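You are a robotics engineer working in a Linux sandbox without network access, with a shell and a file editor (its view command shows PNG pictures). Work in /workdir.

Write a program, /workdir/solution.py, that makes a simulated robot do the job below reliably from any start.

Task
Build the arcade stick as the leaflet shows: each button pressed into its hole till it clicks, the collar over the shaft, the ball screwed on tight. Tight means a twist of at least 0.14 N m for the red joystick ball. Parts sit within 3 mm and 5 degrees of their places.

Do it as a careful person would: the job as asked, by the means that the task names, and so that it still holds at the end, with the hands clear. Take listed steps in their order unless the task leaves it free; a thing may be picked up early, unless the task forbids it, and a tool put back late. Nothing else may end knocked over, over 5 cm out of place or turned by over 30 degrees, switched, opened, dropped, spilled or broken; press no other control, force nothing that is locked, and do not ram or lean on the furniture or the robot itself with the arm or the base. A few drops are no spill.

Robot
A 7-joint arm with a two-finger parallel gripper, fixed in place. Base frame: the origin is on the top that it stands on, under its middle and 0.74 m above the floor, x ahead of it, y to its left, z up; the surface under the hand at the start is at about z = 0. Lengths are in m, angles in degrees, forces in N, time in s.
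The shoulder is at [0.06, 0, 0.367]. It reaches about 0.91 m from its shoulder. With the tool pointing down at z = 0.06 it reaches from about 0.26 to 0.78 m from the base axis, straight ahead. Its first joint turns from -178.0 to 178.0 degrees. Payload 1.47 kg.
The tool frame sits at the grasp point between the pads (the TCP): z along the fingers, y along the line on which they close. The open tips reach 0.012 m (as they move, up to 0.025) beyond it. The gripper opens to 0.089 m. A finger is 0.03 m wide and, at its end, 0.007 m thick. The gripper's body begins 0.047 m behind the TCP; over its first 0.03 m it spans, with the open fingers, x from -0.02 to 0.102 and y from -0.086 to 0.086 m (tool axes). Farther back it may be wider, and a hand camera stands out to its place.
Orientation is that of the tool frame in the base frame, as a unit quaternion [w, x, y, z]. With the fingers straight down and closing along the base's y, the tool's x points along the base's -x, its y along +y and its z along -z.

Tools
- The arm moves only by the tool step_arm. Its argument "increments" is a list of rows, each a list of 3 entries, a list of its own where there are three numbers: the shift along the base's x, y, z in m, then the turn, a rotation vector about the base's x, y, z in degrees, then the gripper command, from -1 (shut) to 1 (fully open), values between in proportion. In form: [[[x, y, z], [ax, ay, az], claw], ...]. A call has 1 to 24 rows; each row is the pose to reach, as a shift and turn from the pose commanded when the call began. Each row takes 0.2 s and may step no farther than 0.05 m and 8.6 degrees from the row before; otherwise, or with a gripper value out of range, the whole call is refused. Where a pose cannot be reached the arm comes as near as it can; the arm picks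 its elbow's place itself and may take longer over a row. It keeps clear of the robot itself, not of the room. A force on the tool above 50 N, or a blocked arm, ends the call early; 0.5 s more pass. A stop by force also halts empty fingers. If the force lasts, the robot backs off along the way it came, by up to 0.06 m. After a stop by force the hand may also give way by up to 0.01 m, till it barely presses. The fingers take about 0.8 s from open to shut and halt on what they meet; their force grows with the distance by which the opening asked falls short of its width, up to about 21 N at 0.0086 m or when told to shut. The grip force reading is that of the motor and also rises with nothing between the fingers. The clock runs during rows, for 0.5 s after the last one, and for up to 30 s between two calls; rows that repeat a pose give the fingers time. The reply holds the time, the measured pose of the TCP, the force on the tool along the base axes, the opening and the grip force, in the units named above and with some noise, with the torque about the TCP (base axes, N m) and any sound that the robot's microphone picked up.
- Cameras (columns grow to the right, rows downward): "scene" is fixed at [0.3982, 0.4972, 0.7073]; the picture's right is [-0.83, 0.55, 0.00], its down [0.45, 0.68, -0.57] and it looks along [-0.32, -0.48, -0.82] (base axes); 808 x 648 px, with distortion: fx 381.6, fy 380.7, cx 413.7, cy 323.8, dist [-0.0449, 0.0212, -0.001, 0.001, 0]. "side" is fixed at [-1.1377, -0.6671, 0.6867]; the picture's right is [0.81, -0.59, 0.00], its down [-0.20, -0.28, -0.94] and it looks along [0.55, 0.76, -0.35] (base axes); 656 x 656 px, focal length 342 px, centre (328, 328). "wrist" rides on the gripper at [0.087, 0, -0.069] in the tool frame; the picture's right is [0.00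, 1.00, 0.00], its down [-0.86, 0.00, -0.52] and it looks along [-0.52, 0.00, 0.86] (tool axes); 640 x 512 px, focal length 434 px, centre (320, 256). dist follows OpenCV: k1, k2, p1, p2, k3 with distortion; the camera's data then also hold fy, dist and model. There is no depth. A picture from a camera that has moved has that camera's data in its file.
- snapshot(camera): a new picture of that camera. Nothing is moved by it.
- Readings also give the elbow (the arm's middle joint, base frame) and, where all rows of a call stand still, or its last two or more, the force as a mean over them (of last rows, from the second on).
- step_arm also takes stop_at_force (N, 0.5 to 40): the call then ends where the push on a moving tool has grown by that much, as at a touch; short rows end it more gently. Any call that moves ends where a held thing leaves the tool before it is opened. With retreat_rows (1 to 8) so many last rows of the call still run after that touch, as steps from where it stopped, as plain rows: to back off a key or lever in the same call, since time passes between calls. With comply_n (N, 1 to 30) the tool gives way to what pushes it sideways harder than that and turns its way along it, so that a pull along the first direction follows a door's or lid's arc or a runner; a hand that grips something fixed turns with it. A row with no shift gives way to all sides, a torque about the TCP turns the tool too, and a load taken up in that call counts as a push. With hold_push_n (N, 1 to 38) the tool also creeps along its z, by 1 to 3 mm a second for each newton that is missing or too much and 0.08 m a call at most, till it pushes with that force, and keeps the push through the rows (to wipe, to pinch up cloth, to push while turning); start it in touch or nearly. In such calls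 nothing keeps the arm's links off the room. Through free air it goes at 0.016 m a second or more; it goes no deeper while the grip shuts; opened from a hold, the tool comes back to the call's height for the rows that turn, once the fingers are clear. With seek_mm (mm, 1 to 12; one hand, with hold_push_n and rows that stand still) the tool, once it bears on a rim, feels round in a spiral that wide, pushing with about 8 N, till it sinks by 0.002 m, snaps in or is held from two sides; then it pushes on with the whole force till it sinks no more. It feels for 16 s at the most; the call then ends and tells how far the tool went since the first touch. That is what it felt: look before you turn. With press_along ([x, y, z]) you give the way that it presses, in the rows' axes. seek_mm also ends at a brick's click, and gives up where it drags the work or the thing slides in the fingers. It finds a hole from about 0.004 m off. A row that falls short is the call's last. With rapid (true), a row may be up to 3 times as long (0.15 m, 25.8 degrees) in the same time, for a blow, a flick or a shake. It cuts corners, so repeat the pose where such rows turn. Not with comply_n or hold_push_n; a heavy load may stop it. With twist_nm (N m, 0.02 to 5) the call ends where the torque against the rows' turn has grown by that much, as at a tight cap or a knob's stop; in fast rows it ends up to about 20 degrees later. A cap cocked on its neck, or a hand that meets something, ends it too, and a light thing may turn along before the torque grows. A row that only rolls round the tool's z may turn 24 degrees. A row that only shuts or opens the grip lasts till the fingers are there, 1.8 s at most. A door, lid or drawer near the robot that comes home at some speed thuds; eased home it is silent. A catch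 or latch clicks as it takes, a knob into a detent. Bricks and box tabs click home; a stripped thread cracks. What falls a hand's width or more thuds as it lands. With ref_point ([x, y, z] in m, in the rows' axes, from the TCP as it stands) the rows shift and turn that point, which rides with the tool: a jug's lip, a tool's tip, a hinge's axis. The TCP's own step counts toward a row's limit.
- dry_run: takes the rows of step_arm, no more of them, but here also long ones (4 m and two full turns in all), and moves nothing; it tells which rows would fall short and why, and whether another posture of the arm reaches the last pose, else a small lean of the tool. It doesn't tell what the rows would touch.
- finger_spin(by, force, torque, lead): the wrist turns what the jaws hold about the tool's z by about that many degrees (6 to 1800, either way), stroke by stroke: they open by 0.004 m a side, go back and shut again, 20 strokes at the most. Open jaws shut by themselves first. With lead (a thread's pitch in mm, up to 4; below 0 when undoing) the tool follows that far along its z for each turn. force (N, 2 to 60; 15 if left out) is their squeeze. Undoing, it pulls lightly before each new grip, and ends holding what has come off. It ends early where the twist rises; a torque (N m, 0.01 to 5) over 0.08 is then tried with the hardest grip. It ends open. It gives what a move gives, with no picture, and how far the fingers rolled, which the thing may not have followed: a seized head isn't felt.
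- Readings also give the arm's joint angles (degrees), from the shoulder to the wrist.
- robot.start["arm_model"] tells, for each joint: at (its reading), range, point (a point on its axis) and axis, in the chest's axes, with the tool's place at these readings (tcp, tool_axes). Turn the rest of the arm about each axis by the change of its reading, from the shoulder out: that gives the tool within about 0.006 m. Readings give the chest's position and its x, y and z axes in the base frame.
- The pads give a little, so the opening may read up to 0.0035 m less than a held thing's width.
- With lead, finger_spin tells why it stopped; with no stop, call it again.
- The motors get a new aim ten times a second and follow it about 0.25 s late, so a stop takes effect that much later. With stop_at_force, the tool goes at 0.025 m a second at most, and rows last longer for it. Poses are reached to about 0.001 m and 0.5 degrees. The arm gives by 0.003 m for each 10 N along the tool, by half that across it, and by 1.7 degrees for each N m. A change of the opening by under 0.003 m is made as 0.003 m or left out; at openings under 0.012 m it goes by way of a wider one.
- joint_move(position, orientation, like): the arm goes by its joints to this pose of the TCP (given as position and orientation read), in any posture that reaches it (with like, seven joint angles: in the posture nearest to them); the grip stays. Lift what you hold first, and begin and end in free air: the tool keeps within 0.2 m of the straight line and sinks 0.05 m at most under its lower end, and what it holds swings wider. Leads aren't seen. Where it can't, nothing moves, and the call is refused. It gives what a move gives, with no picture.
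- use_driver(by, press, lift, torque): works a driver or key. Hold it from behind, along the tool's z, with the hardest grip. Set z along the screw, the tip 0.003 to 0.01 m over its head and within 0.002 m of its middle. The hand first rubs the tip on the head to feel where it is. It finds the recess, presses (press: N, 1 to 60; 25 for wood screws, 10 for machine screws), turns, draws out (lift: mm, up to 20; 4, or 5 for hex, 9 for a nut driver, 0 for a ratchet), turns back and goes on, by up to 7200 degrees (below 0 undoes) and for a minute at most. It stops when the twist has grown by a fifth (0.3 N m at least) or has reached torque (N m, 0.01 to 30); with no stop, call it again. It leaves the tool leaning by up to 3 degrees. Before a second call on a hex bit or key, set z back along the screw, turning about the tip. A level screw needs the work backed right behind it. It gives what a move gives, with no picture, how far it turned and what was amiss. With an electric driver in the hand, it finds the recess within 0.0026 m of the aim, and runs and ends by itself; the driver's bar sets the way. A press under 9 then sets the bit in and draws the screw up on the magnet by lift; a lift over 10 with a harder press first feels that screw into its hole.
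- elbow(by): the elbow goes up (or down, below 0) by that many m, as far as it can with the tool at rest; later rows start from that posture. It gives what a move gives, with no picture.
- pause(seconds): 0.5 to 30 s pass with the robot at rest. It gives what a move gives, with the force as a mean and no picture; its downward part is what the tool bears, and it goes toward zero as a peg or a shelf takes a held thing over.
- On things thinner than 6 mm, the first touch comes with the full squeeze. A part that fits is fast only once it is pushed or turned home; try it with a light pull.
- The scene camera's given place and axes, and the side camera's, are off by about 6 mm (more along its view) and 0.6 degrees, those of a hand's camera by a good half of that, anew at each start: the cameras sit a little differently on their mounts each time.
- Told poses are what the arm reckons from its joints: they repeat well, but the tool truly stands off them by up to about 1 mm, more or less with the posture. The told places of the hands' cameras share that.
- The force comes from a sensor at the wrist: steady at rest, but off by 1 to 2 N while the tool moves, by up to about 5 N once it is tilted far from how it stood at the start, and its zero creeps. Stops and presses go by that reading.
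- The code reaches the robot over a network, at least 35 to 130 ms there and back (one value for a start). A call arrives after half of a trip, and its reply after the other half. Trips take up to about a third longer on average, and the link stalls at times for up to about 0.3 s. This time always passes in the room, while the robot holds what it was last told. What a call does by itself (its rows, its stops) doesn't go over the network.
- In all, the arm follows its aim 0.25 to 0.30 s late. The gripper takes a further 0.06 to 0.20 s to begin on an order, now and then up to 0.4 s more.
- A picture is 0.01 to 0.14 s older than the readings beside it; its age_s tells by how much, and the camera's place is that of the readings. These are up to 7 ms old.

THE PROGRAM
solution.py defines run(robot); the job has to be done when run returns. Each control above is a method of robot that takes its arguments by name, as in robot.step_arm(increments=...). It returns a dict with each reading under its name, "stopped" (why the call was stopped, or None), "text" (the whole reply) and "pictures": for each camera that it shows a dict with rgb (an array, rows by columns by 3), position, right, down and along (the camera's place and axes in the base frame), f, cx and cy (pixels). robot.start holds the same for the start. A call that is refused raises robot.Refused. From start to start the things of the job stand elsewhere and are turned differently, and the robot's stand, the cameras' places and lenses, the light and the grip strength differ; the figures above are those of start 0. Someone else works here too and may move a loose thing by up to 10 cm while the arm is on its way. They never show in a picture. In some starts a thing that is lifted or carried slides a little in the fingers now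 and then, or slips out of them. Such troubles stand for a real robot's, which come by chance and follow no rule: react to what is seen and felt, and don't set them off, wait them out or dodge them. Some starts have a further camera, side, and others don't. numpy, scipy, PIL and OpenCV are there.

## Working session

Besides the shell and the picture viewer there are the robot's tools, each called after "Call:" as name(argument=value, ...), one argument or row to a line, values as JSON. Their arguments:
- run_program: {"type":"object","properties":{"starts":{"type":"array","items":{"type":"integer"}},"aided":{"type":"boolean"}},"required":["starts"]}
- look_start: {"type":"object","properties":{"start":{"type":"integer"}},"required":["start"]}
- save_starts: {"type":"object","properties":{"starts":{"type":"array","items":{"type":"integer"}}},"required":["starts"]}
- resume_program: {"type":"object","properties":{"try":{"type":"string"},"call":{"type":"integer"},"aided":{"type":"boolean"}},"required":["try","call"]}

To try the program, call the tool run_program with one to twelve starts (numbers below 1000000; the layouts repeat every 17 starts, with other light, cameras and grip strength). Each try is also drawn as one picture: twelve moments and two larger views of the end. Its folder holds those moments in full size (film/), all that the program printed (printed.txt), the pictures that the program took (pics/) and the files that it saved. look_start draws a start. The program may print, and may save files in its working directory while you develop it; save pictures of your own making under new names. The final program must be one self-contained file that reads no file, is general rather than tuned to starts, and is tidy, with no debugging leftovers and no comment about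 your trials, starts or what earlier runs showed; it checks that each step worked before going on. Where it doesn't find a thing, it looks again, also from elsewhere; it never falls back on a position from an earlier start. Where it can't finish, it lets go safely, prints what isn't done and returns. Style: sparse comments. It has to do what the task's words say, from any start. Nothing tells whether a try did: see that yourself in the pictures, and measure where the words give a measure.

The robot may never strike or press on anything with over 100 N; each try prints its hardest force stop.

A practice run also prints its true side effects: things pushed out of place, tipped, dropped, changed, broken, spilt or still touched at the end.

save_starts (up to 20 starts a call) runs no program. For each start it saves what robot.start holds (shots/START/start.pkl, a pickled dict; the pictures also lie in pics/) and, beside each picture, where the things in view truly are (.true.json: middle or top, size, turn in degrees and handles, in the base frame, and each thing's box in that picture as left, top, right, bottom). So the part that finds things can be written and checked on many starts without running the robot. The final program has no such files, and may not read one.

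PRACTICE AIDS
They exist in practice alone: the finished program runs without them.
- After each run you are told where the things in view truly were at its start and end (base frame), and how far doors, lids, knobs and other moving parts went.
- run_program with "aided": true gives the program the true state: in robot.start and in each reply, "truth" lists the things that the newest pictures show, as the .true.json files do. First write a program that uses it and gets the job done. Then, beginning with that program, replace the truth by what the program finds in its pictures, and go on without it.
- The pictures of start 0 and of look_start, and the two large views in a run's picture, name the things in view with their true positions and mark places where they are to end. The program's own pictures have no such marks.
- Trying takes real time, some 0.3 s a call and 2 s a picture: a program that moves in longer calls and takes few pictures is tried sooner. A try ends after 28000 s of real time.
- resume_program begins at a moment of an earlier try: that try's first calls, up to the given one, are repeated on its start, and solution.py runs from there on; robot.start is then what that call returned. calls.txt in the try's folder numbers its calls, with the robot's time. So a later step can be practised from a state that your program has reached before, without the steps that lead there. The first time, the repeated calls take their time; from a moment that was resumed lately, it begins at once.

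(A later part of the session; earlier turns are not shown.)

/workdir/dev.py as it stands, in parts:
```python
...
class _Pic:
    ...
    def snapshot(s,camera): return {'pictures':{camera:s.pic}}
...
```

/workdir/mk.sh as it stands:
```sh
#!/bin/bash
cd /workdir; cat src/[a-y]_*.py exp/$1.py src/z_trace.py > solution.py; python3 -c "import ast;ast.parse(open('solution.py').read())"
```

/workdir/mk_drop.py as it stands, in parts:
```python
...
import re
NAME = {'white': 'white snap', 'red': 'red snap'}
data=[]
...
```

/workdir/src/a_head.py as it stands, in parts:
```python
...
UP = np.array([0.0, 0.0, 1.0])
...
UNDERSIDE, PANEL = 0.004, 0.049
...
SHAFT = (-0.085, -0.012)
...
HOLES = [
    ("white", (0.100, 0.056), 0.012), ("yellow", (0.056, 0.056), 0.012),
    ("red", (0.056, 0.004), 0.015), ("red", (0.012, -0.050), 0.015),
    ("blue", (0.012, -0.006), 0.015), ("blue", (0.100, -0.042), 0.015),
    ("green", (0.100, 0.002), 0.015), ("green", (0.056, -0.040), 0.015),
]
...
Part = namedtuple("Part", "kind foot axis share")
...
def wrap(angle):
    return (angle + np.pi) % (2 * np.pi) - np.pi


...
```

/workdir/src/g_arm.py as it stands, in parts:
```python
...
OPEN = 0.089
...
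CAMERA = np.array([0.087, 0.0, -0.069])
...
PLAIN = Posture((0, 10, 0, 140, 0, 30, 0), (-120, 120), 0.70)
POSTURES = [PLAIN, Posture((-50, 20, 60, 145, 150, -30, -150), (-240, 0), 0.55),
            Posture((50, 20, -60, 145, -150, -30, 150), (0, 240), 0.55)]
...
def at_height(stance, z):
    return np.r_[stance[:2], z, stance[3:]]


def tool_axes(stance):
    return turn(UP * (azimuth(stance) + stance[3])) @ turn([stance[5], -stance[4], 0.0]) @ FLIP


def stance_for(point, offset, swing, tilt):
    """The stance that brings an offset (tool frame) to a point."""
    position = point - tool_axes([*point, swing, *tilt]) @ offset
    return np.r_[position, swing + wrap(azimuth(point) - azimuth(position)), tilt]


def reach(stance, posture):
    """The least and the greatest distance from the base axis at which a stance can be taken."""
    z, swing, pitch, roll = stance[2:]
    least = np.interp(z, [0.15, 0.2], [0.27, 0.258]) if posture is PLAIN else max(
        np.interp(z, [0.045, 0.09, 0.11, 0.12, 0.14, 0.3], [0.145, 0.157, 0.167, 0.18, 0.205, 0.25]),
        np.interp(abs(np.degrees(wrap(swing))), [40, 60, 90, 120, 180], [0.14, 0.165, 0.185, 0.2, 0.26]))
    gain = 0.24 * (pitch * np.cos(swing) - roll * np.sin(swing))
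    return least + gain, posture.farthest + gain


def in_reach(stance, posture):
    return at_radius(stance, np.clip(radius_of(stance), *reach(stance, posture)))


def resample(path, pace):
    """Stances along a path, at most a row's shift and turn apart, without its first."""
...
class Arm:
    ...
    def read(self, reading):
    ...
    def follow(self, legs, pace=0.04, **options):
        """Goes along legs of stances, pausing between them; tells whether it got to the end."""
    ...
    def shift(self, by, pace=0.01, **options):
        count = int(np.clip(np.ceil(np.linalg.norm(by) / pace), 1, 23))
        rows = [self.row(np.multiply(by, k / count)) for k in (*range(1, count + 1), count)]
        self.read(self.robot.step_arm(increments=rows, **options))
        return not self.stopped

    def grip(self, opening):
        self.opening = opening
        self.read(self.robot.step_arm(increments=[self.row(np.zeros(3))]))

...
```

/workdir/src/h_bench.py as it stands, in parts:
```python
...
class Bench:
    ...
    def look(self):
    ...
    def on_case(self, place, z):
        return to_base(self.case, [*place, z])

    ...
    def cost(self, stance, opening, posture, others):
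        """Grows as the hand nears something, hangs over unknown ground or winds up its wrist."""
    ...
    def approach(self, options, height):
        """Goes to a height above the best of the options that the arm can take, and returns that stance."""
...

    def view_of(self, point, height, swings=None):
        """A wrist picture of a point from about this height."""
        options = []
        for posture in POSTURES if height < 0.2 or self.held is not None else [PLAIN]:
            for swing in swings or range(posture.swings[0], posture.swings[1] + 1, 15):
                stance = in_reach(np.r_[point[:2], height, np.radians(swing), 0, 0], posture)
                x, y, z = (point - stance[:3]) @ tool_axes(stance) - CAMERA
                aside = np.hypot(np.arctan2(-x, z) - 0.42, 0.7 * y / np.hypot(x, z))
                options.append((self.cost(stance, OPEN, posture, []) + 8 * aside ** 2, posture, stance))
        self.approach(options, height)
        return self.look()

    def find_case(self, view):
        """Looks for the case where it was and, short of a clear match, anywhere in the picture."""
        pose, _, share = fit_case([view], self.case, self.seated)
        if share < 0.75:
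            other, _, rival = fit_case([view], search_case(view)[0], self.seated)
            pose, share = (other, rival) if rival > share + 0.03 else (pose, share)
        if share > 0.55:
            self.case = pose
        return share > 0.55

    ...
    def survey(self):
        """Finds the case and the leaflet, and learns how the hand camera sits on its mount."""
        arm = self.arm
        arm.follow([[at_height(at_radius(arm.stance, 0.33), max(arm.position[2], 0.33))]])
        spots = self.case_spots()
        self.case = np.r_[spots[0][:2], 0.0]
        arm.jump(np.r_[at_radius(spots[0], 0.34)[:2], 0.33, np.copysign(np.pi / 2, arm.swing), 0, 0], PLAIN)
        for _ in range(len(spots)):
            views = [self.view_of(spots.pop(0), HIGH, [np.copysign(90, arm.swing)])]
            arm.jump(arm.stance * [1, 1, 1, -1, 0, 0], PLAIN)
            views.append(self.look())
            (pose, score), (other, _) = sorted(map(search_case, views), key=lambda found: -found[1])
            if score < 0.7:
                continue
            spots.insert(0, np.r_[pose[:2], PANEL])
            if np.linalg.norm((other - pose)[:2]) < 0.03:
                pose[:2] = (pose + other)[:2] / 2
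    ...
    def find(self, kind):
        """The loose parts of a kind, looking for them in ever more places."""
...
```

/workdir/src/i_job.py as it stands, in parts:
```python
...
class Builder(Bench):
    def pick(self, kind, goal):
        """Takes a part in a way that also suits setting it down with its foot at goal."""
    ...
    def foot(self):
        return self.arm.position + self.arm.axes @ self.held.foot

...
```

View /workdir/v/m.jpg

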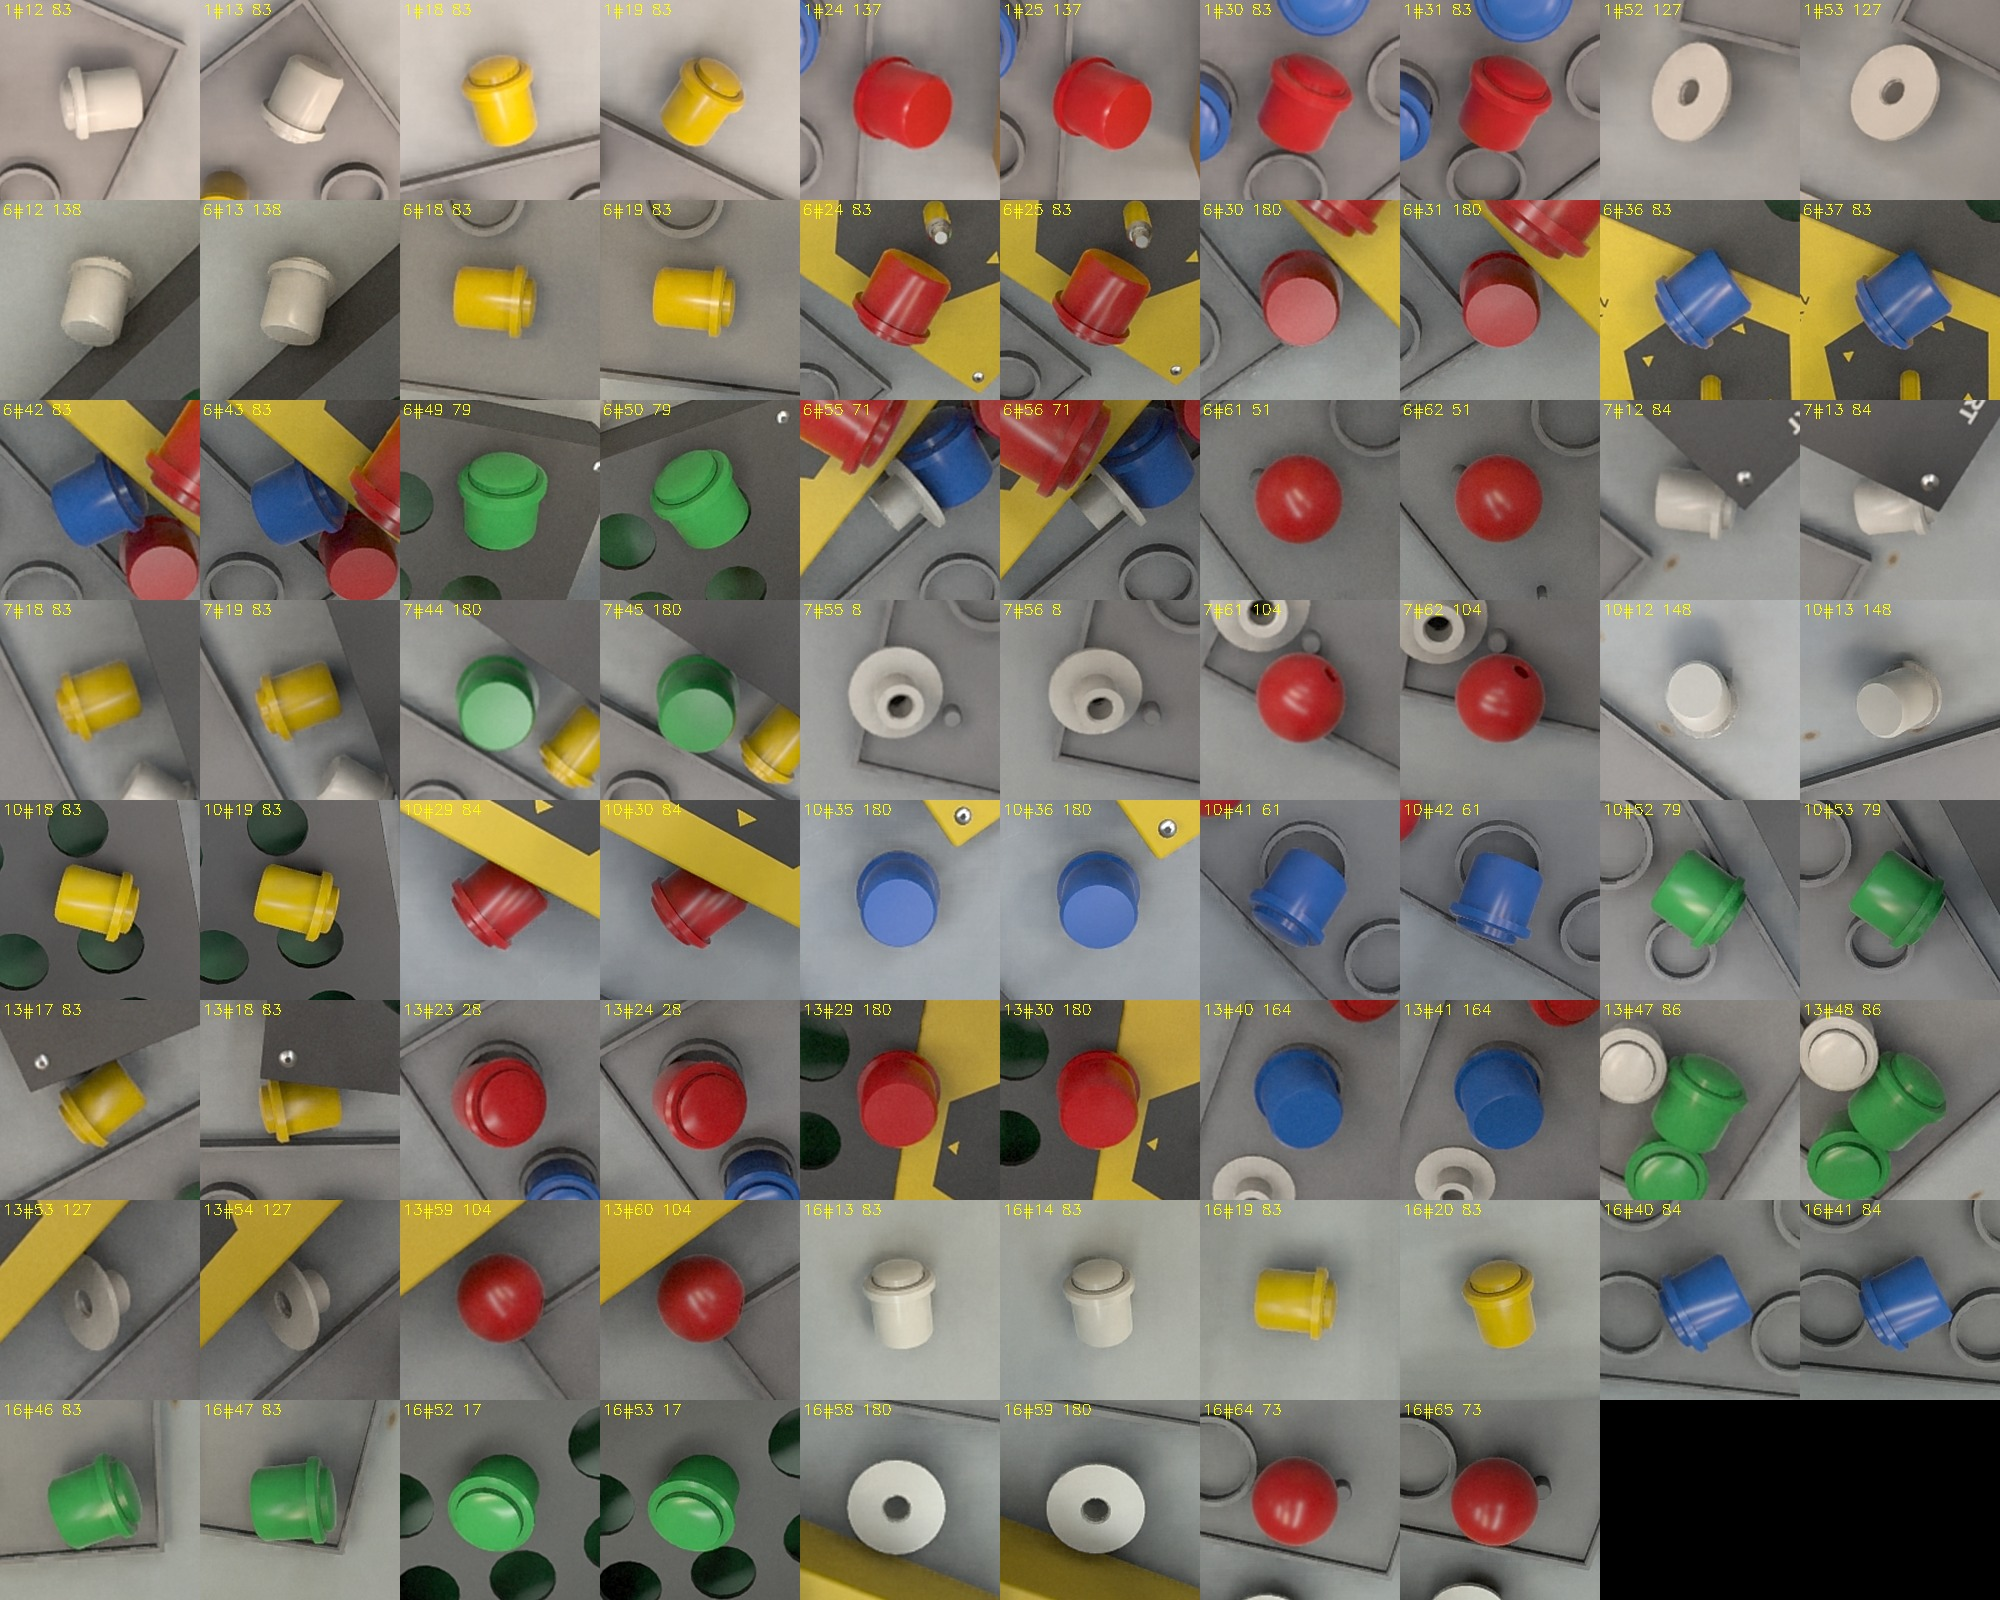

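```bash
cd /workdir && python3 - <<'E'
def sub(p,a,b,n=1):
    s=open(p).read(); assert s.count(a)>=1,(p,a); open(p,'w').write(s.replace(a,b) if n==0 else s.replace(a,b,n))
h='src/h_bench.py'
s=open(h).read()
a=s.index('    def view_of'); b=s.index('    def find_case')
s=s[:a]+'''    def view_of(self, point, height, side=None):
        """A wrist picture of a point from about this height and, if given, with about this swing."""
        options = []
        for posture in POSTURES if height < 0.2 or self.held is not None else [PLAIN]:
            for swing in np.radians(np.arange(posture.swings[0], posture.swings[1] + 1, 15)):
                if side is None or abs(wrap(swing - side)) < (0.6 if height < 0.2 else 0.1):
                    stance = in_reach(np.r_[point[:2], height, swing, 0, 0], posture)
                    x, y, z = (point - stance[:3]) @ tool_axes(stance) - CAMERA
                    aside = np.hypot(np.arctan2(-x, z) - 0.42, 0.7 * y / np.hypot(x, z))
                    options.append((self.cost(stance, OPEN, posture, []) + 8 * aside ** 2, posture, stance))
        self.approach(options, height)
        return self.look()

    def views_round(self, point):
        """Near pictures of a point from three sides."""
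        self.arm.opening, views = OPEN, []
        for side in sorted((-2.1, 0, 2.1), key=lambda side: abs(wrap(side - self.arm.swing))):
            with suppress(OutOfReach):
                views.append(self.view_of(point, max(0.135, point[2] + 0.09), side))
        return views

'''+s[b:]
s=s.replace('[np.copysign(90, arm.swing)]','np.copysign(np.pi / 2, arm.swing)')
open(h,'w').write(s)
sub('src/g_arm.py','gain = 0.24 * (pitch * np.cos(swing) - roll * np.sin(swing))','gain = 0.24 * (np.sin(pitch) * np.cos(swing) - roll * np.sin(swing))')
E
cat > exp/drop2.py <<'E'


def truth_of(robot, name):
    r = robot.snapshot(camera='wrist')
    return [t for t in r['truth'] if name in t['name']]


def ball_test(b, robot):
    arm = b.arm
    spot = b.on_case((-0.01, 0.048), PANEL)
    b.pick('ball', spot)
    last = 0.0
    for p1, p2 in ((None, 0.15), (0, 0.3), (0, 0.45), (0, 0.85), (-0.5, 0.85), (0.85, -0.5), (0, 1.0)):
        if p1 is not None:
            t = truth_of(robot, 'ball')[0]
            c = np.array(t['centre'])
            arm.opening = 0.05
            opts = [o for o in b.options(c, [0, 0, 0.018], 0.05, (p1, 0)) if abs(wrap(o[2][3] - last)) < 0.2]
            st = b.approach(opts, 0.14)
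            arm.follow([[st]], 0.01, stop_at_force=5)
            arm.grip(0.0)
            b.held = Part('ball', np.array([0, 0, 0.035]), UP, 1)
            arm.shift(0.02 * UP, 0.005)
        opts = b.options(spot + 0.02 * UP, [0, 0, 0.018], 0.035, (p2, 0))
        opts = [(c + 0.5 * sum(b.cost(stance_for(spot + 0.02 * UP, np.array([0, 0, 0.018]), s[3], (p, 0)), 0.05, po, []) for p in (-0.5, 0.85)) + 2 * abs(np.cos(s[3])), po, s) for c, po, s in opts]
        st = b.approach(opts, 0.14)
        last = st[3]
        arm.follow([[st]], 0.01, stop_at_force=5)
        arm.shift(-0.006 * UP, 0.001, stop_at_force=3)
        t0 = truth_of(robot, 'ball')[0]
        arm.grip(0.043)
        b.held = None
        out = [(t0['centre'], t0['tilt'])]
        for k in range(3):
            t = truth_of(robot, 'ball')[0]
            out.append((t['centre'], t['tilt']))
            robot.pause(seconds=1.5)
        arm.shift(0.04 * UP)
        robot.pause(seconds=3)
        t = truth_of(robot, 'ball')[0]
        print(p1, p2, 'swing', round(np.degrees(st[3])), POSTURES.index(arm.posture), out, (t['centre'], t['tilt']))


def run(robot):
    b = Builder(robot)
    b.survey()
    arm = b.arm
    rng = np.random.default_rng(int(abs(b.case[0]) * 1e4))
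    NAME = {'white': 'white snap', 'red': 'red snap'}
    order = [('white', 0), ('yellow', 1), ('red', 2), ('blue', 5), ('green', 7), ('collar', None)]
    for kind in dict(order):
        b.find(kind)
    try:
        ball_test(b, robot)
    except Exception as e:
        print('ball test', repr(e))
        b.held = None
        arm.grip(0.06)
        arm.shift(0.03 * UP)
    stock = list(b.parts)
    for kind, i in order:
        try:
            goal = b.on_case(SHAFT if i is None else HOLES[i][1], PANEL)
            b.parts = [p for p in stock]
            if not any(p.kind == kind for p in stock):
                continue
            b.pick(kind, goal)
            stock = [p for p in stock if np.linalg.norm((p.foot - arm.position)[:2]) > 0.025]
            end = np.r_[goal[:2], 0.094 + b.held.foot[2], arm.stance[3:]]
            end = in_reach(end, arm.posture)
            arm.follow([[in_reach(at_height(arm.stance, end[2]), arm.posture)]], 0.028)
            path = resample([arm.stance, end], 0.028)[:22]
            rows = arm.rows(path, arm.position, arm.axes)
            k = int(rng.integers(0, max(1, len(rows) - 3)))
            for r in rows[k:]:
                r[2] = 0.2
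            arm.opening = 0.0534
            arm.read(robot.step_arm(increments=rows))
            b.held = None
            arm.read(robot.pause(seconds=3))
            T = robot.snapshot(camera='scene')['truth'] + robot.snapshot(camera='wrist')['truth']
            T = [t for t in T if NAME.get(kind, kind) in t['name'] and ('snap' in t['name'] or kind in ('ball', 'collar'))]
            T = [t for t in T if all(np.linalg.norm(np.array(t['centre'][:2]) - p.foot[:2]) > 0.005 for p in stock)]
            t = min(T, key=lambda t: np.linalg.norm(np.array(t['centre'][:2]) - path[min(k + 1, len(path) - 1)][:2]))
            c = np.array(t['centre'])
            n = len(_meta)
            b.views_round(c + np.r_[rng.normal(0, 0.004, 2), 0])
            print(kind, 'row', k, 'tilt', t['tilt'], 'pic', n, len(_meta))
        except Exception as e:
            print(kind, 'failed', repr(e)[:100])
            b.held = None
            arm.grip(0.06)
            arm.shift(0.03 * UP)
E
./mk.sh drop2
```

```text
(no output)
```

Call:
run_program(
  starts=[2,4,9,11,15,12],
  aided=true,
)

```text
start 2: the program ran to its end; ended at 429 s after 311 calls; force stops 0; side effects: none; picture: runs/014_start2/film.png
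truly, at the start (base frame, m): arcade stick case middle [0.265, 0.003, 0.041], turned -103.0 degrees; white dust collar middle [0.374, 0.252, 0.013], turned -91.0 degrees; red joystick ball middle [0.375, 0.324, 0.022], turned -91.0 degrees; large red snap-in button middle [0.265, 0.326, 0.02], turned -91.0 degrees; large blue snap-in button middle [0.319, 0.253, 0.02], turned -91.0 degrees; large green snap-in button middle [0.265, -0.209, 0.02], turned -90.0 degrees; large red snap-in button middle [0.264, 0.254, 0.02], turned -91.0 degrees; large blue snap-in button middle [0.32, 0.325, 0.02], turned -91.0 degrees; large green snap-in button middle [0.265, -0.281, 0.02], turned -90.0 degrees; small yellow snap-in button middle [0.372, -0.275, 0.02], turned 2.0 degrees; small white snap-in button middle [0.32, -0.281, 0.02], turned -90.0 degrees; arcade stick leaflet middle [0.543, -0.022, 0.133], turned -87.0 degrees; button tray middle [0.32, -0.245, 0.006], turned -90.0 degrees
truly, at the end (base frame, m): arcade stick case middle [0.265, 0.003, 0.041], turned -103.0 degrees; white dust collar middle [0.323, 0.153, 0.012], turned -125.0 degrees; red joystick ball middle [0.315, 0.006, 0.065], turned 71.0 degrees; large red snap-in button middle [0.265, 0.325, 0.02], turned -91.0 degrees; large blue snap-in button middle [0.296, 0.072, 0.064], turned -115.0 degrees; large green snap-in button middle [0.271, -0.237, 0.024], turned -92.0 degrees; large red snap-in button middle [0.264, 0.254, 0.02], turned -100.0 degrees; large blue snap-in button middle [0.319, 0.324, 0.02], turned -91.0 degrees; large green snap-in button middle [0.265, -0.281, 0.02], turned -90.0 degrees; small yellow snap-in button middle [0.394, 0.103, 0.013], turned 4.0 degrees; small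 white snap-in button middle [0.314, -0.24, 0.02], turned -86.0 degrees; stick parts tray middle [0.319, 0.289, 0.007], turned -91.0 degrees; arcade stick leaflet middle [0.543, -0.022, 0.133], turned -87.0 degrees; yellow t-shirt middle [0.299, 0.517, 0.032], its own corners (two of the hem, then the upper outer ends) [[0.294, 0.596, 0.001], [0.303, 0.524, 0.001], [0.201, 0.468, 0.001], [0.376, 0.572, 0.001]], the middle of its top edge [0.277, 0.433, 0.005], 20% lying open; button tray middle [0.32, -0.245, 0.006], turned -90.0 degrees
None 0.15 swing -91 1 [([0.315, 0.004, 0.067], 9), ([0.314, 0.001, 0.066], 0), ([0.314, 0.001, 0.066], 0), ([0.314, 0.001, 0.066], 0)] ([0.314, 0.001, 0.066], 0)
0 0.3 swing -91 1 [([0.315, 0.003, 0.067], 17), ([0.315, -0.003, 0.066], 0), ([0.315, -0.003, 0.066], 0), ([0.315, -0.003, 0.066], 0)] ([0.315, -0.003, 0.066], 0)
0 0.45 swing -92 1 [([0.315, 0.004, 0.067], 26), ([0.321, 0.027, 0.065], 104), ([0.321, 0.027, 0.065], 104), ([0.321, 0.027, 0.065], 104)] ([0.321, 0.027, 0.065], 104)
0 0.85 swing -93 1 [([0.315, 0.002, 0.066], 153), ([0.316, -0.002, 0.065], 138), ([0.316, -0.002, 0.065], 138), ([0.316, -0.002, 0.065], 138)] ([0.316, -0.002, 0.065], 138)
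-0.5 0.85 swing -93 1 [([0.315, 0.002, 0.066], 142), ([0.318, 0.0, 0.065], 143), ([0.318, 0.0, 0.065], 143), ([0.318, 0.0, 0.065], 143)] ([0.318, 0.0, 0.065], 143)
0.85 -0.5 swing -88 1 [([0.314, 0.002, 0.066], 132), ([0.31, 0.004, 0.065], 143), ([0.31, 0.004, 0.065], 143), ([0.31, 0.004, 0.065], 143)] ([0.31, 0.004, 0.065], 143)
0 1.0 swing -93 1 [([0.315, 0.002, 0.066], 157), ([0.315, 0.006, 0.065], 143), ([0.315, 0.006, 0.065], 143), ([0.315, 0.006, 0.065], 143)] ([0.315, 0.006, 0.065], 143)
white row 1 tilt 0 pic 55 58
yellow row 3 tilt 83 pic 62 65
red row 0 tilt 0 pic 69 72
blue row 6 tilt 0 pic 76 79
green row 0 tilt 22 pic 83 86
collar row 3 tilt 127 pic 90 93
real 748 s, cpu 26 s

start 4: the program ran to its end; ended at 477 s after 320 calls; force stops 0; side effects: none; picture: runs/014_start4/film.png
truly, at the start (base frame, m): arcade stick case middle [0.283, 0.212, 0.041], turned -105.0 degrees; white dust collar middle [0.374, 0.472, 0.013], turned -89.0 degrees; red joystick ball middle [0.373, 0.544, 0.022], turned -89.0 degrees; large red snap-in button middle [0.263, 0.543, 0.02], turned -89.0 degrees; large blue snap-in button middle [0.319, 0.472, 0.02], turned -89.0 degrees; large green snap-in button middle [0.27, -0.021, 0.02], turned -80.0 degrees; large red snap-in button middle [0.264, 0.471, 0.02], turned -89.0 degrees; large blue snap-in button middle [0.318, 0.544, 0.02], turned -89.0 degrees; large green snap-in button middle [0.282, -0.092, 0.02], turned -80.0 degrees; small yellow snap-in button middle [0.37, -0.006, 0.02], turned 61.0 degrees; small white snap-in button middle [0.336, -0.083, 0.02], turned -80.0 degrees; stick parts tray middle [0.319, 0.508, 0.007], turned -89.0 degrees
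truly, at the end (base frame, m): arcade stick case middle [0.283, 0.212, 0.041], turned -105.0 degrees; white dust collar middle [0.363, 0.449, 0.016], turned -93.0 degrees; red joystick ball middle [0.332, 0.209, 0.065], turned -148.0 degrees; large red snap-in button middle [0.263, 0.543, 0.02], turned -89.0 degrees; large blue snap-in button middle [0.262, 0.325, 0.065], turned -125.0 degrees; large green snap-in button middle [0.122, 0.004, 0.016], turned -1.0 degrees; large red snap-in button middle [0.269, 0.276, 0.064], turned -103.0 degrees; large blue snap-in button middle [0.318, 0.544, 0.02], turned -89.0 degrees; large green snap-in button middle [0.282, -0.092, 0.02], turned -80.0 degrees; small yellow snap-in button middle [0.378, 0.173, 0.013], turned -35.0 degrees; small white snap-in button middle [0.33, -0.05, 0.02], turned -78.0 degrees; stick parts tray middle [0.319, 0.508, 0.007], turned -89.0 degrees; yellow t-shirt middle [0.299, 0.717, 0.032], its own corners (two of the hem, then the upper outer ends) [[0.294, 0.796, 0.001], [0.303, 0.724, 0.001], [0.201, 0.668, 0.001], [0.376, 0.772, 0.001]], the middle of its top edge [0.277, 0.633, 0.005], 20% lying open; arcade stick leaflet middle [0.584, 0.224, 0.133], turned -88.0 degrees; yellow filament spool middle [0.58, 0.751, 0.09], turned -105.0 degrees; black filament spool middle [0.58, 0.755, 0.03], turned -65.0 degrees
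None 0.15 swing 90 0 [([0.331, 0.211, 0.067], 9), ([0.329, 0.213, 0.066], 0), ([0.329, 0.213, 0.066], 0), ([0.329, 0.213, 0.066], 0)] ([0.329, 0.213, 0.066], 0)
0 0.3 swing 91 0 [([0.33, 0.209, 0.067], 17), ([0.327, 0.213, 0.066], 0), ([0.327, 0.213, 0.066], 0), ([0.327, 0.213, 0.066], 0)] ([0.327, 0.213, 0.066], 0)
0 0.45 swing 91 0 [([0.331, 0.209, 0.067], 25), ([0.343, 0.188, 0.066], 108), ([0.344, 0.187, 0.065], 112), ([0.344, 0.187, 0.065], 112)] ([0.344, 0.187, 0.065], 112)
0 0.85 swing 92 0 [([0.331, 0.21, 0.066], 159), ([0.333, 0.209, 0.065], 166), ([0.333, 0.209, 0.065], 166), ([0.333, 0.209, 0.065], 166)] ([0.333, 0.209, 0.065], 166)
-0.5 0.85 swing 92 0 [([0.331, 0.21, 0.066], 116), ([0.336, 0.209, 0.065], 104), ([0.336, 0.209, 0.065], 104), ([0.336, 0.209, 0.065], 104)] ([0.336, 0.209, 0.065], 104)
0.85 -0.5 swing 89 0 [([0.33, 0.21, 0.066], 168), ([0.325, 0.21, 0.065], 166), ([0.325, 0.21, 0.065], 166), ([0.325, 0.21, 0.065], 166)] ([0.324, 0.21, 0.065], 166)
0 1.0 swing -83 0 [([0.331, 0.211, 0.066], 137), ([0.332, 0.209, 0.065], 146), ([0.332, 0.209, 0.065], 146), ([0.332, 0.209, 0.065], 146)] ([0.332, 0.209, 0.065], 146)
white row 0 tilt 0 pic 55 58
yellow row 2 tilt 83 pic 62 65
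red row 7 tilt 0 pic 69 72
blue row 6 tilt 83 pic 76 79
green row 3 tilt 84 pic 83 86
collar row 0 tilt 8 pic 90 93
real 814 s, cpu 28 s

start 9: the program ran to its end; ended at 442 s after 315 calls; force stops 0; side effects: none; picture: runs/014_start9/film.png
truly, at the start (base frame, m): arcade stick case middle [0.356, 0.23, 0.041], turned -91.0 degrees; white dust collar middle [0.378, 0.455, 0.013], turned -86.0 degrees; red joystick ball middle [0.374, 0.527, 0.022], turned -86.0 degrees; large red snap-in button middle [0.264, 0.52, 0.02], turned -86.0 degrees; large blue snap-in button middle [0.323, 0.452, 0.02], turned -86.0 degrees; large green snap-in button middle [0.28, 0.012, 0.02], turned -100.0 degrees; large red snap-in button middle [0.268, 0.448, 0.02], turned -86.0 degrees; large blue snap-in button middle [0.319, 0.523, 0.02], turned -86.0 degrees; large green snap-in button middle [0.268, -0.059, 0.02], turned -100.0 degrees; small yellow snap-in button middle [0.377, -0.065, 0.02], turned -31.0 degrees; small white snap-in button middle [0.322, -0.069, 0.02], turned -100.0 degrees; arcade stick leaflet middle [0.582, 0.209, 0.133], turned -88.0 degrees; button tray middle [0.328, -0.033, 0.006], turned -100.0 degrees; stick parts tray middle [0.321, 0.488, 0.007], turned -86.0 degrees
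truly, at the end (base frame, m): arcade stick case middle [0.356, 0.23, 0.041], turned -91.0 degrees; white dust collar middle [0.376, 0.442, 0.018], turned -91.0 degrees; red joystick ball middle [0.406, 0.235, 0.065], turned 38.0 degrees; large red snap-in button middle [0.264, 0.52, 0.02], turned -86.0 degrees; large blue snap-in button middle [0.327, 0.39, 0.018], turned 97.0 degrees; large green snap-in button middle [0.28, 0.013, 0.02], turned -100.0 degrees; large red snap-in button middle [0.287, 0.39, 0.015], turned 92.0 degrees; large blue snap-in button middle [0.319, 0.523, 0.02], turned -86.0 degrees; large green snap-in button middle [0.348, -0.225, 0.016], turned 74.0 degrees; small yellow snap-in button middle [0.356, 0.056, 0.013], turned -117.0 degrees; small white snap-in button middle [0.3, -0.016, 0.018], turned -14.0 degrees; stick parts tray middle [0.321, 0.488, 0.007], turned -86.0 degrees; yellow t-shirt middle [0.299, 0.717, 0.032], its own corners (two of the hem, then the upper outer ends) [[0.294, 0.796, 0.001], [0.303, 0.724, 0.001], [0.201, 0.668, 0.001], [0.376, 0.772, 0.001]], the middle of its top edge [0.277, 0.633, 0.005], 20% lying open; arcade stick leaflet middle [0.582, 0.209, 0.133], turned -88.0 degrees; yellow filament spool middle [0.58, 0.751, 0.09], turned -105.0 degrees; black filament spool middle [0.58, 0.755, 0.03], turned -65.0 degrees
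None 0.15 swing 90 0 [([0.404, 0.239, 0.067], 8), ([0.403, 0.241, 0.066], 0), ([0.403, 0.241, 0.066], 0), ([0.403, 0.241, 0.066], 0)] ([0.403, 0.241, 0.066], 0)
0 0.3 swing 91 0 [([0.404, 0.238, 0.067], 17), ([0.401, 0.242, 0.066], 0), ([0.401, 0.242, 0.066], 0), ([0.401, 0.242, 0.066], 0)] ([0.401, 0.242, 0.066], 0)
0 0.45 swing 91 0 [([0.403, 0.238, 0.067], 26), ([0.417, 0.218, 0.066], 107), ([0.418, 0.217, 0.065], 112), ([0.418, 0.217, 0.065], 112)] ([0.418, 0.217, 0.065], 112)
0 0.85 swing 92 0 [([0.404, 0.239, 0.066], 158), ([0.406, 0.239, 0.065], 166), ([0.406, 0.239, 0.065], 166), ([0.406, 0.239, 0.065], 166)] ([0.406, 0.239, 0.065], 166)
-0.5 0.85 swing 92 0 [([0.403, 0.238, 0.066], 116), ([0.408, 0.237, 0.065], 104), ([0.408, 0.237, 0.065], 104), ([0.408, 0.237, 0.065], 104)] ([0.408, 0.237, 0.065], 104)
0.85 -0.5 swing 89 0 [([0.402, 0.24, 0.066], 168), ([0.404, 0.239, 0.065], 162), ([0.404, 0.239, 0.065], 162), ([0.404, 0.239, 0.065], 162)] ([0.404, 0.239, 0.065], 162)
0 1.0 swing 82 0 [([0.403, 0.238, 0.066], 118), ([0.406, 0.235, 0.065], 104), ([0.406, 0.235, 0.065], 104), ([0.406, 0.235, 0.065], 104)] ([0.406, 0.235, 0.065], 104)
white row 1 tilt 83 pic 55 58
yellow row 4 tilt 83 pic 62 65
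red row 1 tilt 180 pic 69 72
blue row 2 tilt 150 pic 76 79
green row 1 tilt 83 pic 83 86
collar row 0 tilt 17 pic 90 93
real 756 s, cpu 27 s

start 11: the program ran to its end; ended at 454 s after 320 calls; force stops 0; side effects: none; picture: runs/014_start11/film.png
truly, at the start (base frame, m): arcade stick case middle [0.432, -0.306, 0.041], turned 168.0 degrees; white dust collar middle [0.649, -0.375, 0.013], turned 180.0 degrees; red joystick ball middle [0.721, -0.375, 0.022], turned 180.0 degrees; large red snap-in button middle [0.721, -0.265, 0.02], turned 180.0 degrees; large blue snap-in button middle [0.649, -0.32, 0.02], turned 180.0 degrees; large green snap-in button middle [0.172, -0.273, 0.02], turned 173.0 degrees; large red snap-in button middle [0.649, -0.265, 0.02], turned 180.0 degrees; large blue snap-in button middle [0.721, -0.32, 0.02], turned 180.0 degrees; large green snap-in button middle [0.1, -0.265, 0.02], turned 173.0 degrees; small yellow snap-in button middle [0.138, -0.372, 0.02], turned -138.0 degrees; small white snap-in button middle [0.129, -0.321, 0.02], turned 66.0 degrees; arcade stick leaflet middle [0.462, -0.547, 0.133], turned 178.0 degrees; button tray middle [0.13, -0.324, 0.006], turned 173.0 degrees
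truly, at the end (base frame, m): arcade stick case middle [0.432, -0.306, 0.041], turned 168.0 degrees; white dust collar middle [0.595, -0.351, 0.013], turned 175.0 degrees; red joystick ball middle [0.432, -0.35, 0.065], turned -144.0 degrees; large red snap-in button middle [0.721, -0.265, 0.02], turned 180.0 degrees; large blue snap-in button middle [0.673, 0.041, 0.015], turned 143.0 degrees; large green snap-in button middle [0.172, -0.273, 0.02], turned 173.0 degrees; large red snap-in button middle [0.471, -0.289, 0.064], turned 169.0 degrees; large blue snap-in button middle [0.721, -0.32, 0.02], turned 180.0 degrees; large green snap-in button middle [0.226, -0.297, 0.015], turned 73.0 degrees; small yellow snap-in button middle [0.207, -0.455, 0.013], turned -36.0 degrees; small white snap-in button middle [0.214, -0.341, 0.013], turned -6.0 degrees; stick parts tray middle [0.685, -0.32, 0.007], turned 180.0 degrees; arcade stick leaflet middle [0.462, -0.547, 0.133], turned 178.0 degrees; yellow t-shirt middle [0.917, -0.299, 0.032], its own corners (two of the hem, then the upper outer ends) [[0.996, -0.295, 0.001], [0.924, -0.303, 0.001], [0.868, -0.201, 0.001], [0.972, -0.376, 0.001]], the middle of its top edge [0.833, -0.277, 0.005], 20% lying open; yellow filament spool middle [0.951, -0.58, 0.09], turned 165.0 degrees; black filament spool middle [0.955, -0.58, 0.03], turned -155.0 degrees
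None 0.15 swing -90 0 [([0.431, -0.356, 0.067], 7), ([0.432, -0.355, 0.066], 0), ([0.432, -0.355, 0.066], 0), ([0.432, -0.355, 0.066], 0)] ([0.432, -0.355, 0.066], 0)
0 0.3 swing -91 0 [([0.431, -0.354, 0.067], 17), ([0.428, -0.358, 0.066], 0), ([0.428, -0.358, 0.066], 0), ([0.428, -0.358, 0.066], 0)] ([0.428, -0.358, 0.066], 0)
0 0.45 swing -91 0 [([0.431, -0.355, 0.067], 26), ([0.434, -0.356, 0.066], 33), ([0.434, -0.356, 0.066], 33), ([0.434, -0.356, 0.066], 33)] ([0.434, -0.356, 0.066], 33)
0 0.85 swing 81 0 [([0.431, -0.355, 0.067], 80), ([0.434, -0.357, 0.066], 73), ([0.434, -0.357, 0.066], 73), ([0.434, -0.357, 0.066], 73)] ([0.434, -0.357, 0.066], 73)
-0.5 0.85 swing 81 0 [([0.43, -0.355, 0.066], 148), ([0.431, -0.354, 0.065], 143), ([0.431, -0.354, 0.065], 143), ([0.431, -0.354, 0.065], 143)] ([0.431, -0.354, 0.065], 143)
0.85 -0.5 swing 79 0 [([0.431, -0.355, 0.067], 66), ([0.428, -0.354, 0.066], 73), ([0.428, -0.354, 0.066], 73), ([0.428, -0.354, 0.066], 73)] ([0.428, -0.354, 0.066], 73)
0 1.0 swing -92 0 [([0.432, -0.355, 0.066], 130), ([0.432, -0.35, 0.065], 143), ([0.432, -0.35, 0.065], 143), ([0.432, -0.35, 0.065], 143)] ([0.432, -0.35, 0.065], 143)
white row 1 tilt 180 pic 55 58
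yellow row 4 tilt 83 pic 62 65
red row 6 tilt 0 pic 69 72
blue row 6 tilt 0 pic 76 79
green row 5 tilt 180 pic 83 86
collar row 1 tilt 15 pic 90 93
real 742 s, cpu 26 s

start 15: the program ran to its end; ended at 429 s after 316 calls; force stops 0; side effects: none; picture: runs/014_start15/film.png
truly, at the start (base frame, m): arcade stick case middle [0.253, -0.141, 0.041], turned -155.0 degrees; white dust collar middle [0.477, -0.054, 0.013], turned -135.0 degrees; red joystick ball middle [0.528, -0.003, 0.022], turned -135.0 degrees; large red snap-in button middle [0.45, 0.075, 0.02], turned -135.0 degrees; large blue snap-in button middle [0.438, -0.015, 0.02], turned -135.0 degrees; large green snap-in button middle [0.075, -0.3, 0.02], turned -135.0 degrees; large red snap-in button middle [0.399, 0.024, 0.02], turned -135.0 degrees; large blue snap-in button middle [0.489, 0.036, 0.02], turned -135.0 degrees; large green snap-in button middle [0.024, -0.351, 0.02], turned -135.0 degrees; small yellow snap-in button middle [0.114, -0.339, 0.02], turned -135.0 degrees; small white snap-in button middle [0.091, -0.392, 0.02], turned -2.0 degrees; button tray middle [0.088, -0.364, 0.006], turned -135.0 degrees; arcade stick leaflet middle [0.394, -0.373, 0.133], turned -140.0 degrees
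truly, at the end (base frame, m): arcade stick case middle [0.253, -0.141, 0.041], turned -155.0 degrees; white dust collar middle [0.396, -0.063, 0.008], turned -117.0 degrees; red joystick ball middle [0.277, -0.182, 0.065], turned -167.0 degrees; large red snap-in button middle [0.45, 0.075, 0.02], turned -135.0 degrees; large blue snap-in button middle [0.436, -0.092, 0.016], turned 7.0 degrees; large green snap-in button middle [0.111, -0.244, 0.016], turned 143.0 degrees; large red snap-in button middle [0.159, 0.087, 0.016], turned -171.0 degrees; large blue snap-in button middle [0.489, 0.036, 0.02], turned -135.0 degrees; large green snap-in button middle [0.024, -0.351, 0.02], turned -135.0 degrees; small yellow snap-in button middle [0.199, -0.34, 0.013], turned 129.0 degrees; small white snap-in button middle [0.415, -0.209, 0.015], turned 43.0 degrees; stick parts tray middle [0.463, 0.011, 0.007], turned -135.0 degrees; arcade stick leaflet middle [0.394, -0.373, 0.133], turned -140.0 degrees; yellow t-shirt middle [0.613, 0.189, 0.032], its own corners (two of the hem, then the upper outer ends) [[0.665, 0.248, 0.001], [0.62, 0.191, 0.001], [0.508, 0.224, 0.001], [0.706, 0.174, 0.001]], the middle of its top edge [0.537, 0.146, 0.005], 20% lying open
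None 0.15 swing 91 2 [([0.281, -0.182, 0.067], 9), ([0.282, -0.18, 0.066], 0), ([0.282, -0.18, 0.066], 0), ([0.282, -0.18, 0.066], 0)] ([0.282, -0.18, 0.066], 0)
0 0.3 swing 91 2 [([0.282, -0.18, 0.067], 18), ([0.285, -0.176, 0.066], 0), ([0.285, -0.176, 0.066], 0), ([0.285, -0.176, 0.066], 0)] ([0.285, -0.176, 0.066], 0)
0 0.45 swing 92 2 [([0.281, -0.18, 0.067], 25), ([0.271, -0.201, 0.065], 104), ([0.271, -0.201, 0.065], 104), ([0.271, -0.201, 0.065], 104)] ([0.271, -0.201, 0.065], 104)
0 0.85 swing 93 2 [([0.282, -0.181, 0.066], 150), ([0.294, -0.171, 0.065], 103), ([0.294, -0.171, 0.065], 104), ([0.294, -0.171, 0.065], 104)] ([0.294, -0.171, 0.065], 104)
-0.5 0.85 swing 93 2 [([0.282, -0.18, 0.066], 178), ([0.285, -0.182, 0.065], 166), ([0.285, -0.182, 0.065], 166), ([0.285, -0.182, 0.065], 166)] ([0.285, -0.182, 0.065], 166)
0.85 -0.5 swing 88 2 [([0.281, -0.181, 0.066], 98), ([0.277, -0.179, 0.065], 104), ([0.277, -0.179, 0.065], 104), ([0.277, -0.179, 0.065], 104)] ([0.277, -0.179, 0.065], 104)
0 1.0 swing 83 2 [([0.281, -0.18, 0.066], 156), ([0.277, -0.178, 0.065], 166), ([0.277, -0.178, 0.065], 166), ([0.277, -0.178, 0.065], 166)] ([0.277, -0.182, 0.065], 166)
white row 2 tilt 180 pic 55 58
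yellow row 0 tilt 83 pic 62 65
red row 5 tilt 83 pic 69 72
blue row 1 tilt 84 pic 76 79
green row 0 tilt 83 pic 83 86
collar row 2 tilt 0 pic 90 93
real 722 s, cpu 28 s

start 12: the program ran to its end; ended at 427 s after 314 calls; force stops 0; side effects: none; picture: runs/014_start12/film.png
truly, at the start (base frame, m): arcade stick case middle [0.364, -0.107, 0.041], turned -139.0 degrees; white dust collar middle [0.541, 0.009, 0.013], turned -135.0 degrees; red joystick ball middle [0.592, 0.06, 0.022], turned -135.0 degrees; large red snap-in button middle [0.514, 0.137, 0.02], turned -135.0 degrees; large blue snap-in button middle [0.502, 0.048, 0.02], turned -135.0 degrees; large green snap-in button middle [0.171, -0.226, 0.02], turned -140.0 degrees; large red snap-in button middle [0.463, 0.086, 0.02], turned -135.0 degrees; large blue snap-in button middle [0.553, 0.099, 0.02], turned -135.0 degrees; large green snap-in button middle [0.116, -0.272, 0.02], turned -140.0 degrees; small yellow snap-in button middle [0.206, -0.268, 0.02], turned -140.0 degrees; small white snap-in button middle [0.176, -0.338, 0.02], turned 123.0 degrees; yellow t-shirt middle [0.683, 0.26, 0.032], its own corners (two of the hem, then the upper outer ends) [[0.736, 0.319, 0.001], [0.691, 0.262, 0.001], [0.579, 0.295, 0.001], [0.776, 0.244, 0.001]], the middle of its top edge [0.608, 0.216, 0.005], 20% lying open; stick parts tray middle [0.528, 0.073, 0.007], turned -135.0 degrees
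truly, at the end (base frame, m): arcade stick case middle [0.364, -0.107, 0.041], turned -139.0 degrees; white dust collar middle [0.51, -0.002, 0.016], turned -129.0 degrees; red joystick ball middle [0.403, -0.136, 0.065], turned -14.0 degrees; large red snap-in button middle [0.514, 0.137, 0.02], turned -135.0 degrees; large blue snap-in button middle [0.396, -0.018, 0.064], turned -162.0 degrees; large green snap-in button middle [0.205, -0.187, 0.017], turned 5.0 degrees; large red snap-in button middle [0.445, 0.042, 0.021], turned 109.0 degrees; large blue snap-in button middle [0.553, 0.099, 0.02], turned -135.0 degrees; large green snap-in button middle [0.116, -0.272, 0.02], turned -140.0 degrees; small yellow snap-in button middle [0.359, -0.298, 0.013], turned -175.0 degrees; small white snap-in button middle [0.324, -0.331, 0.013], turned -66.0 degrees; stick parts tray middle [0.528, 0.073, 0.007], turned -135.0 degrees; arcade stick leaflet middle [0.536, -0.262, 0.133], turned -130.0 degrees; yellow t-shirt middle [0.683, 0.26, 0.032], its own corners (two of the hem, then the upper outer ends) [[0.736, 0.319, 0.001], [0.691, 0.262, 0.001], [0.579, 0.295, 0.001], [0.776, 0.244, 0.001]], the middle of its top edge [0.608, 0.216, 0.005], 20% lying open; yellow filament spool middle [0.906, 0.085, 0.09], turned -150.0 degrees; black filament spool middle [0.909, 0.088, 0.03], turned -110.0 degrees
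None 0.15 swing 90 0 [([0.402, -0.138, 0.067], 8), ([0.403, -0.135, 0.066], 0), ([0.403, -0.135, 0.066], 0), ([0.403, -0.135, 0.066], 0)] ([0.403, -0.135, 0.066], 0)
0 0.3 swing 91 0 [([0.402, -0.137, 0.067], 17), ([0.404, -0.132, 0.066], 0), ([0.404, -0.132, 0.066], 0), ([0.404, -0.132, 0.066], 0)] ([0.404, -0.132, 0.066], 0)
0 0.45 swing 91 0 [([0.401, -0.137, 0.067], 26), ([0.394, -0.159, 0.066], 106), ([0.393, -0.161, 0.065], 112), ([0.393, -0.161, 0.065], 112)] ([0.393, -0.161, 0.065], 112)
0 0.85 swing 92 0 [([0.402, -0.137, 0.066], 156), ([0.406, -0.132, 0.065], 139), ([0.406, -0.132, 0.065], 138), ([0.406, -0.132, 0.065], 138)] ([0.406, -0.132, 0.065], 138)
-0.5 0.85 swing 92 0 [([0.401, -0.138, 0.065], 143), ([0.404, -0.139, 0.065], 146), ([0.404, -0.139, 0.065], 146), ([0.404, -0.139, 0.065], 146)] ([0.404, -0.139, 0.065], 146)
0.85 -0.5 swing 89 0 [([0.402, -0.138, 0.066], 135), ([0.406, -0.141, 0.065], 133), ([0.406, -0.141, 0.065], 133), ([0.406, -0.141, 0.065], 133)] ([0.409, -0.14, 0.065], 124)
0 1.0 swing 82 0 [([0.402, -0.138, 0.066], 163), ([0.403, -0.136, 0.065], 162), ([0.403, -0.136, 0.065], 162), ([0.403, -0.136, 0.065], 162)] ([0.403, -0.136, 0.065], 162)
white row 3 tilt 83 pic 55 58
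yellow row 2 tilt 83 pic 62 65
red row 4 tilt 127 pic 69 72
blue row 4 tilt 0 pic 76 79
green row 2 tilt 167 pic 83 86
collar row 0 tilt 11 pic 90 93
real 692 s, cpu 26 s
```

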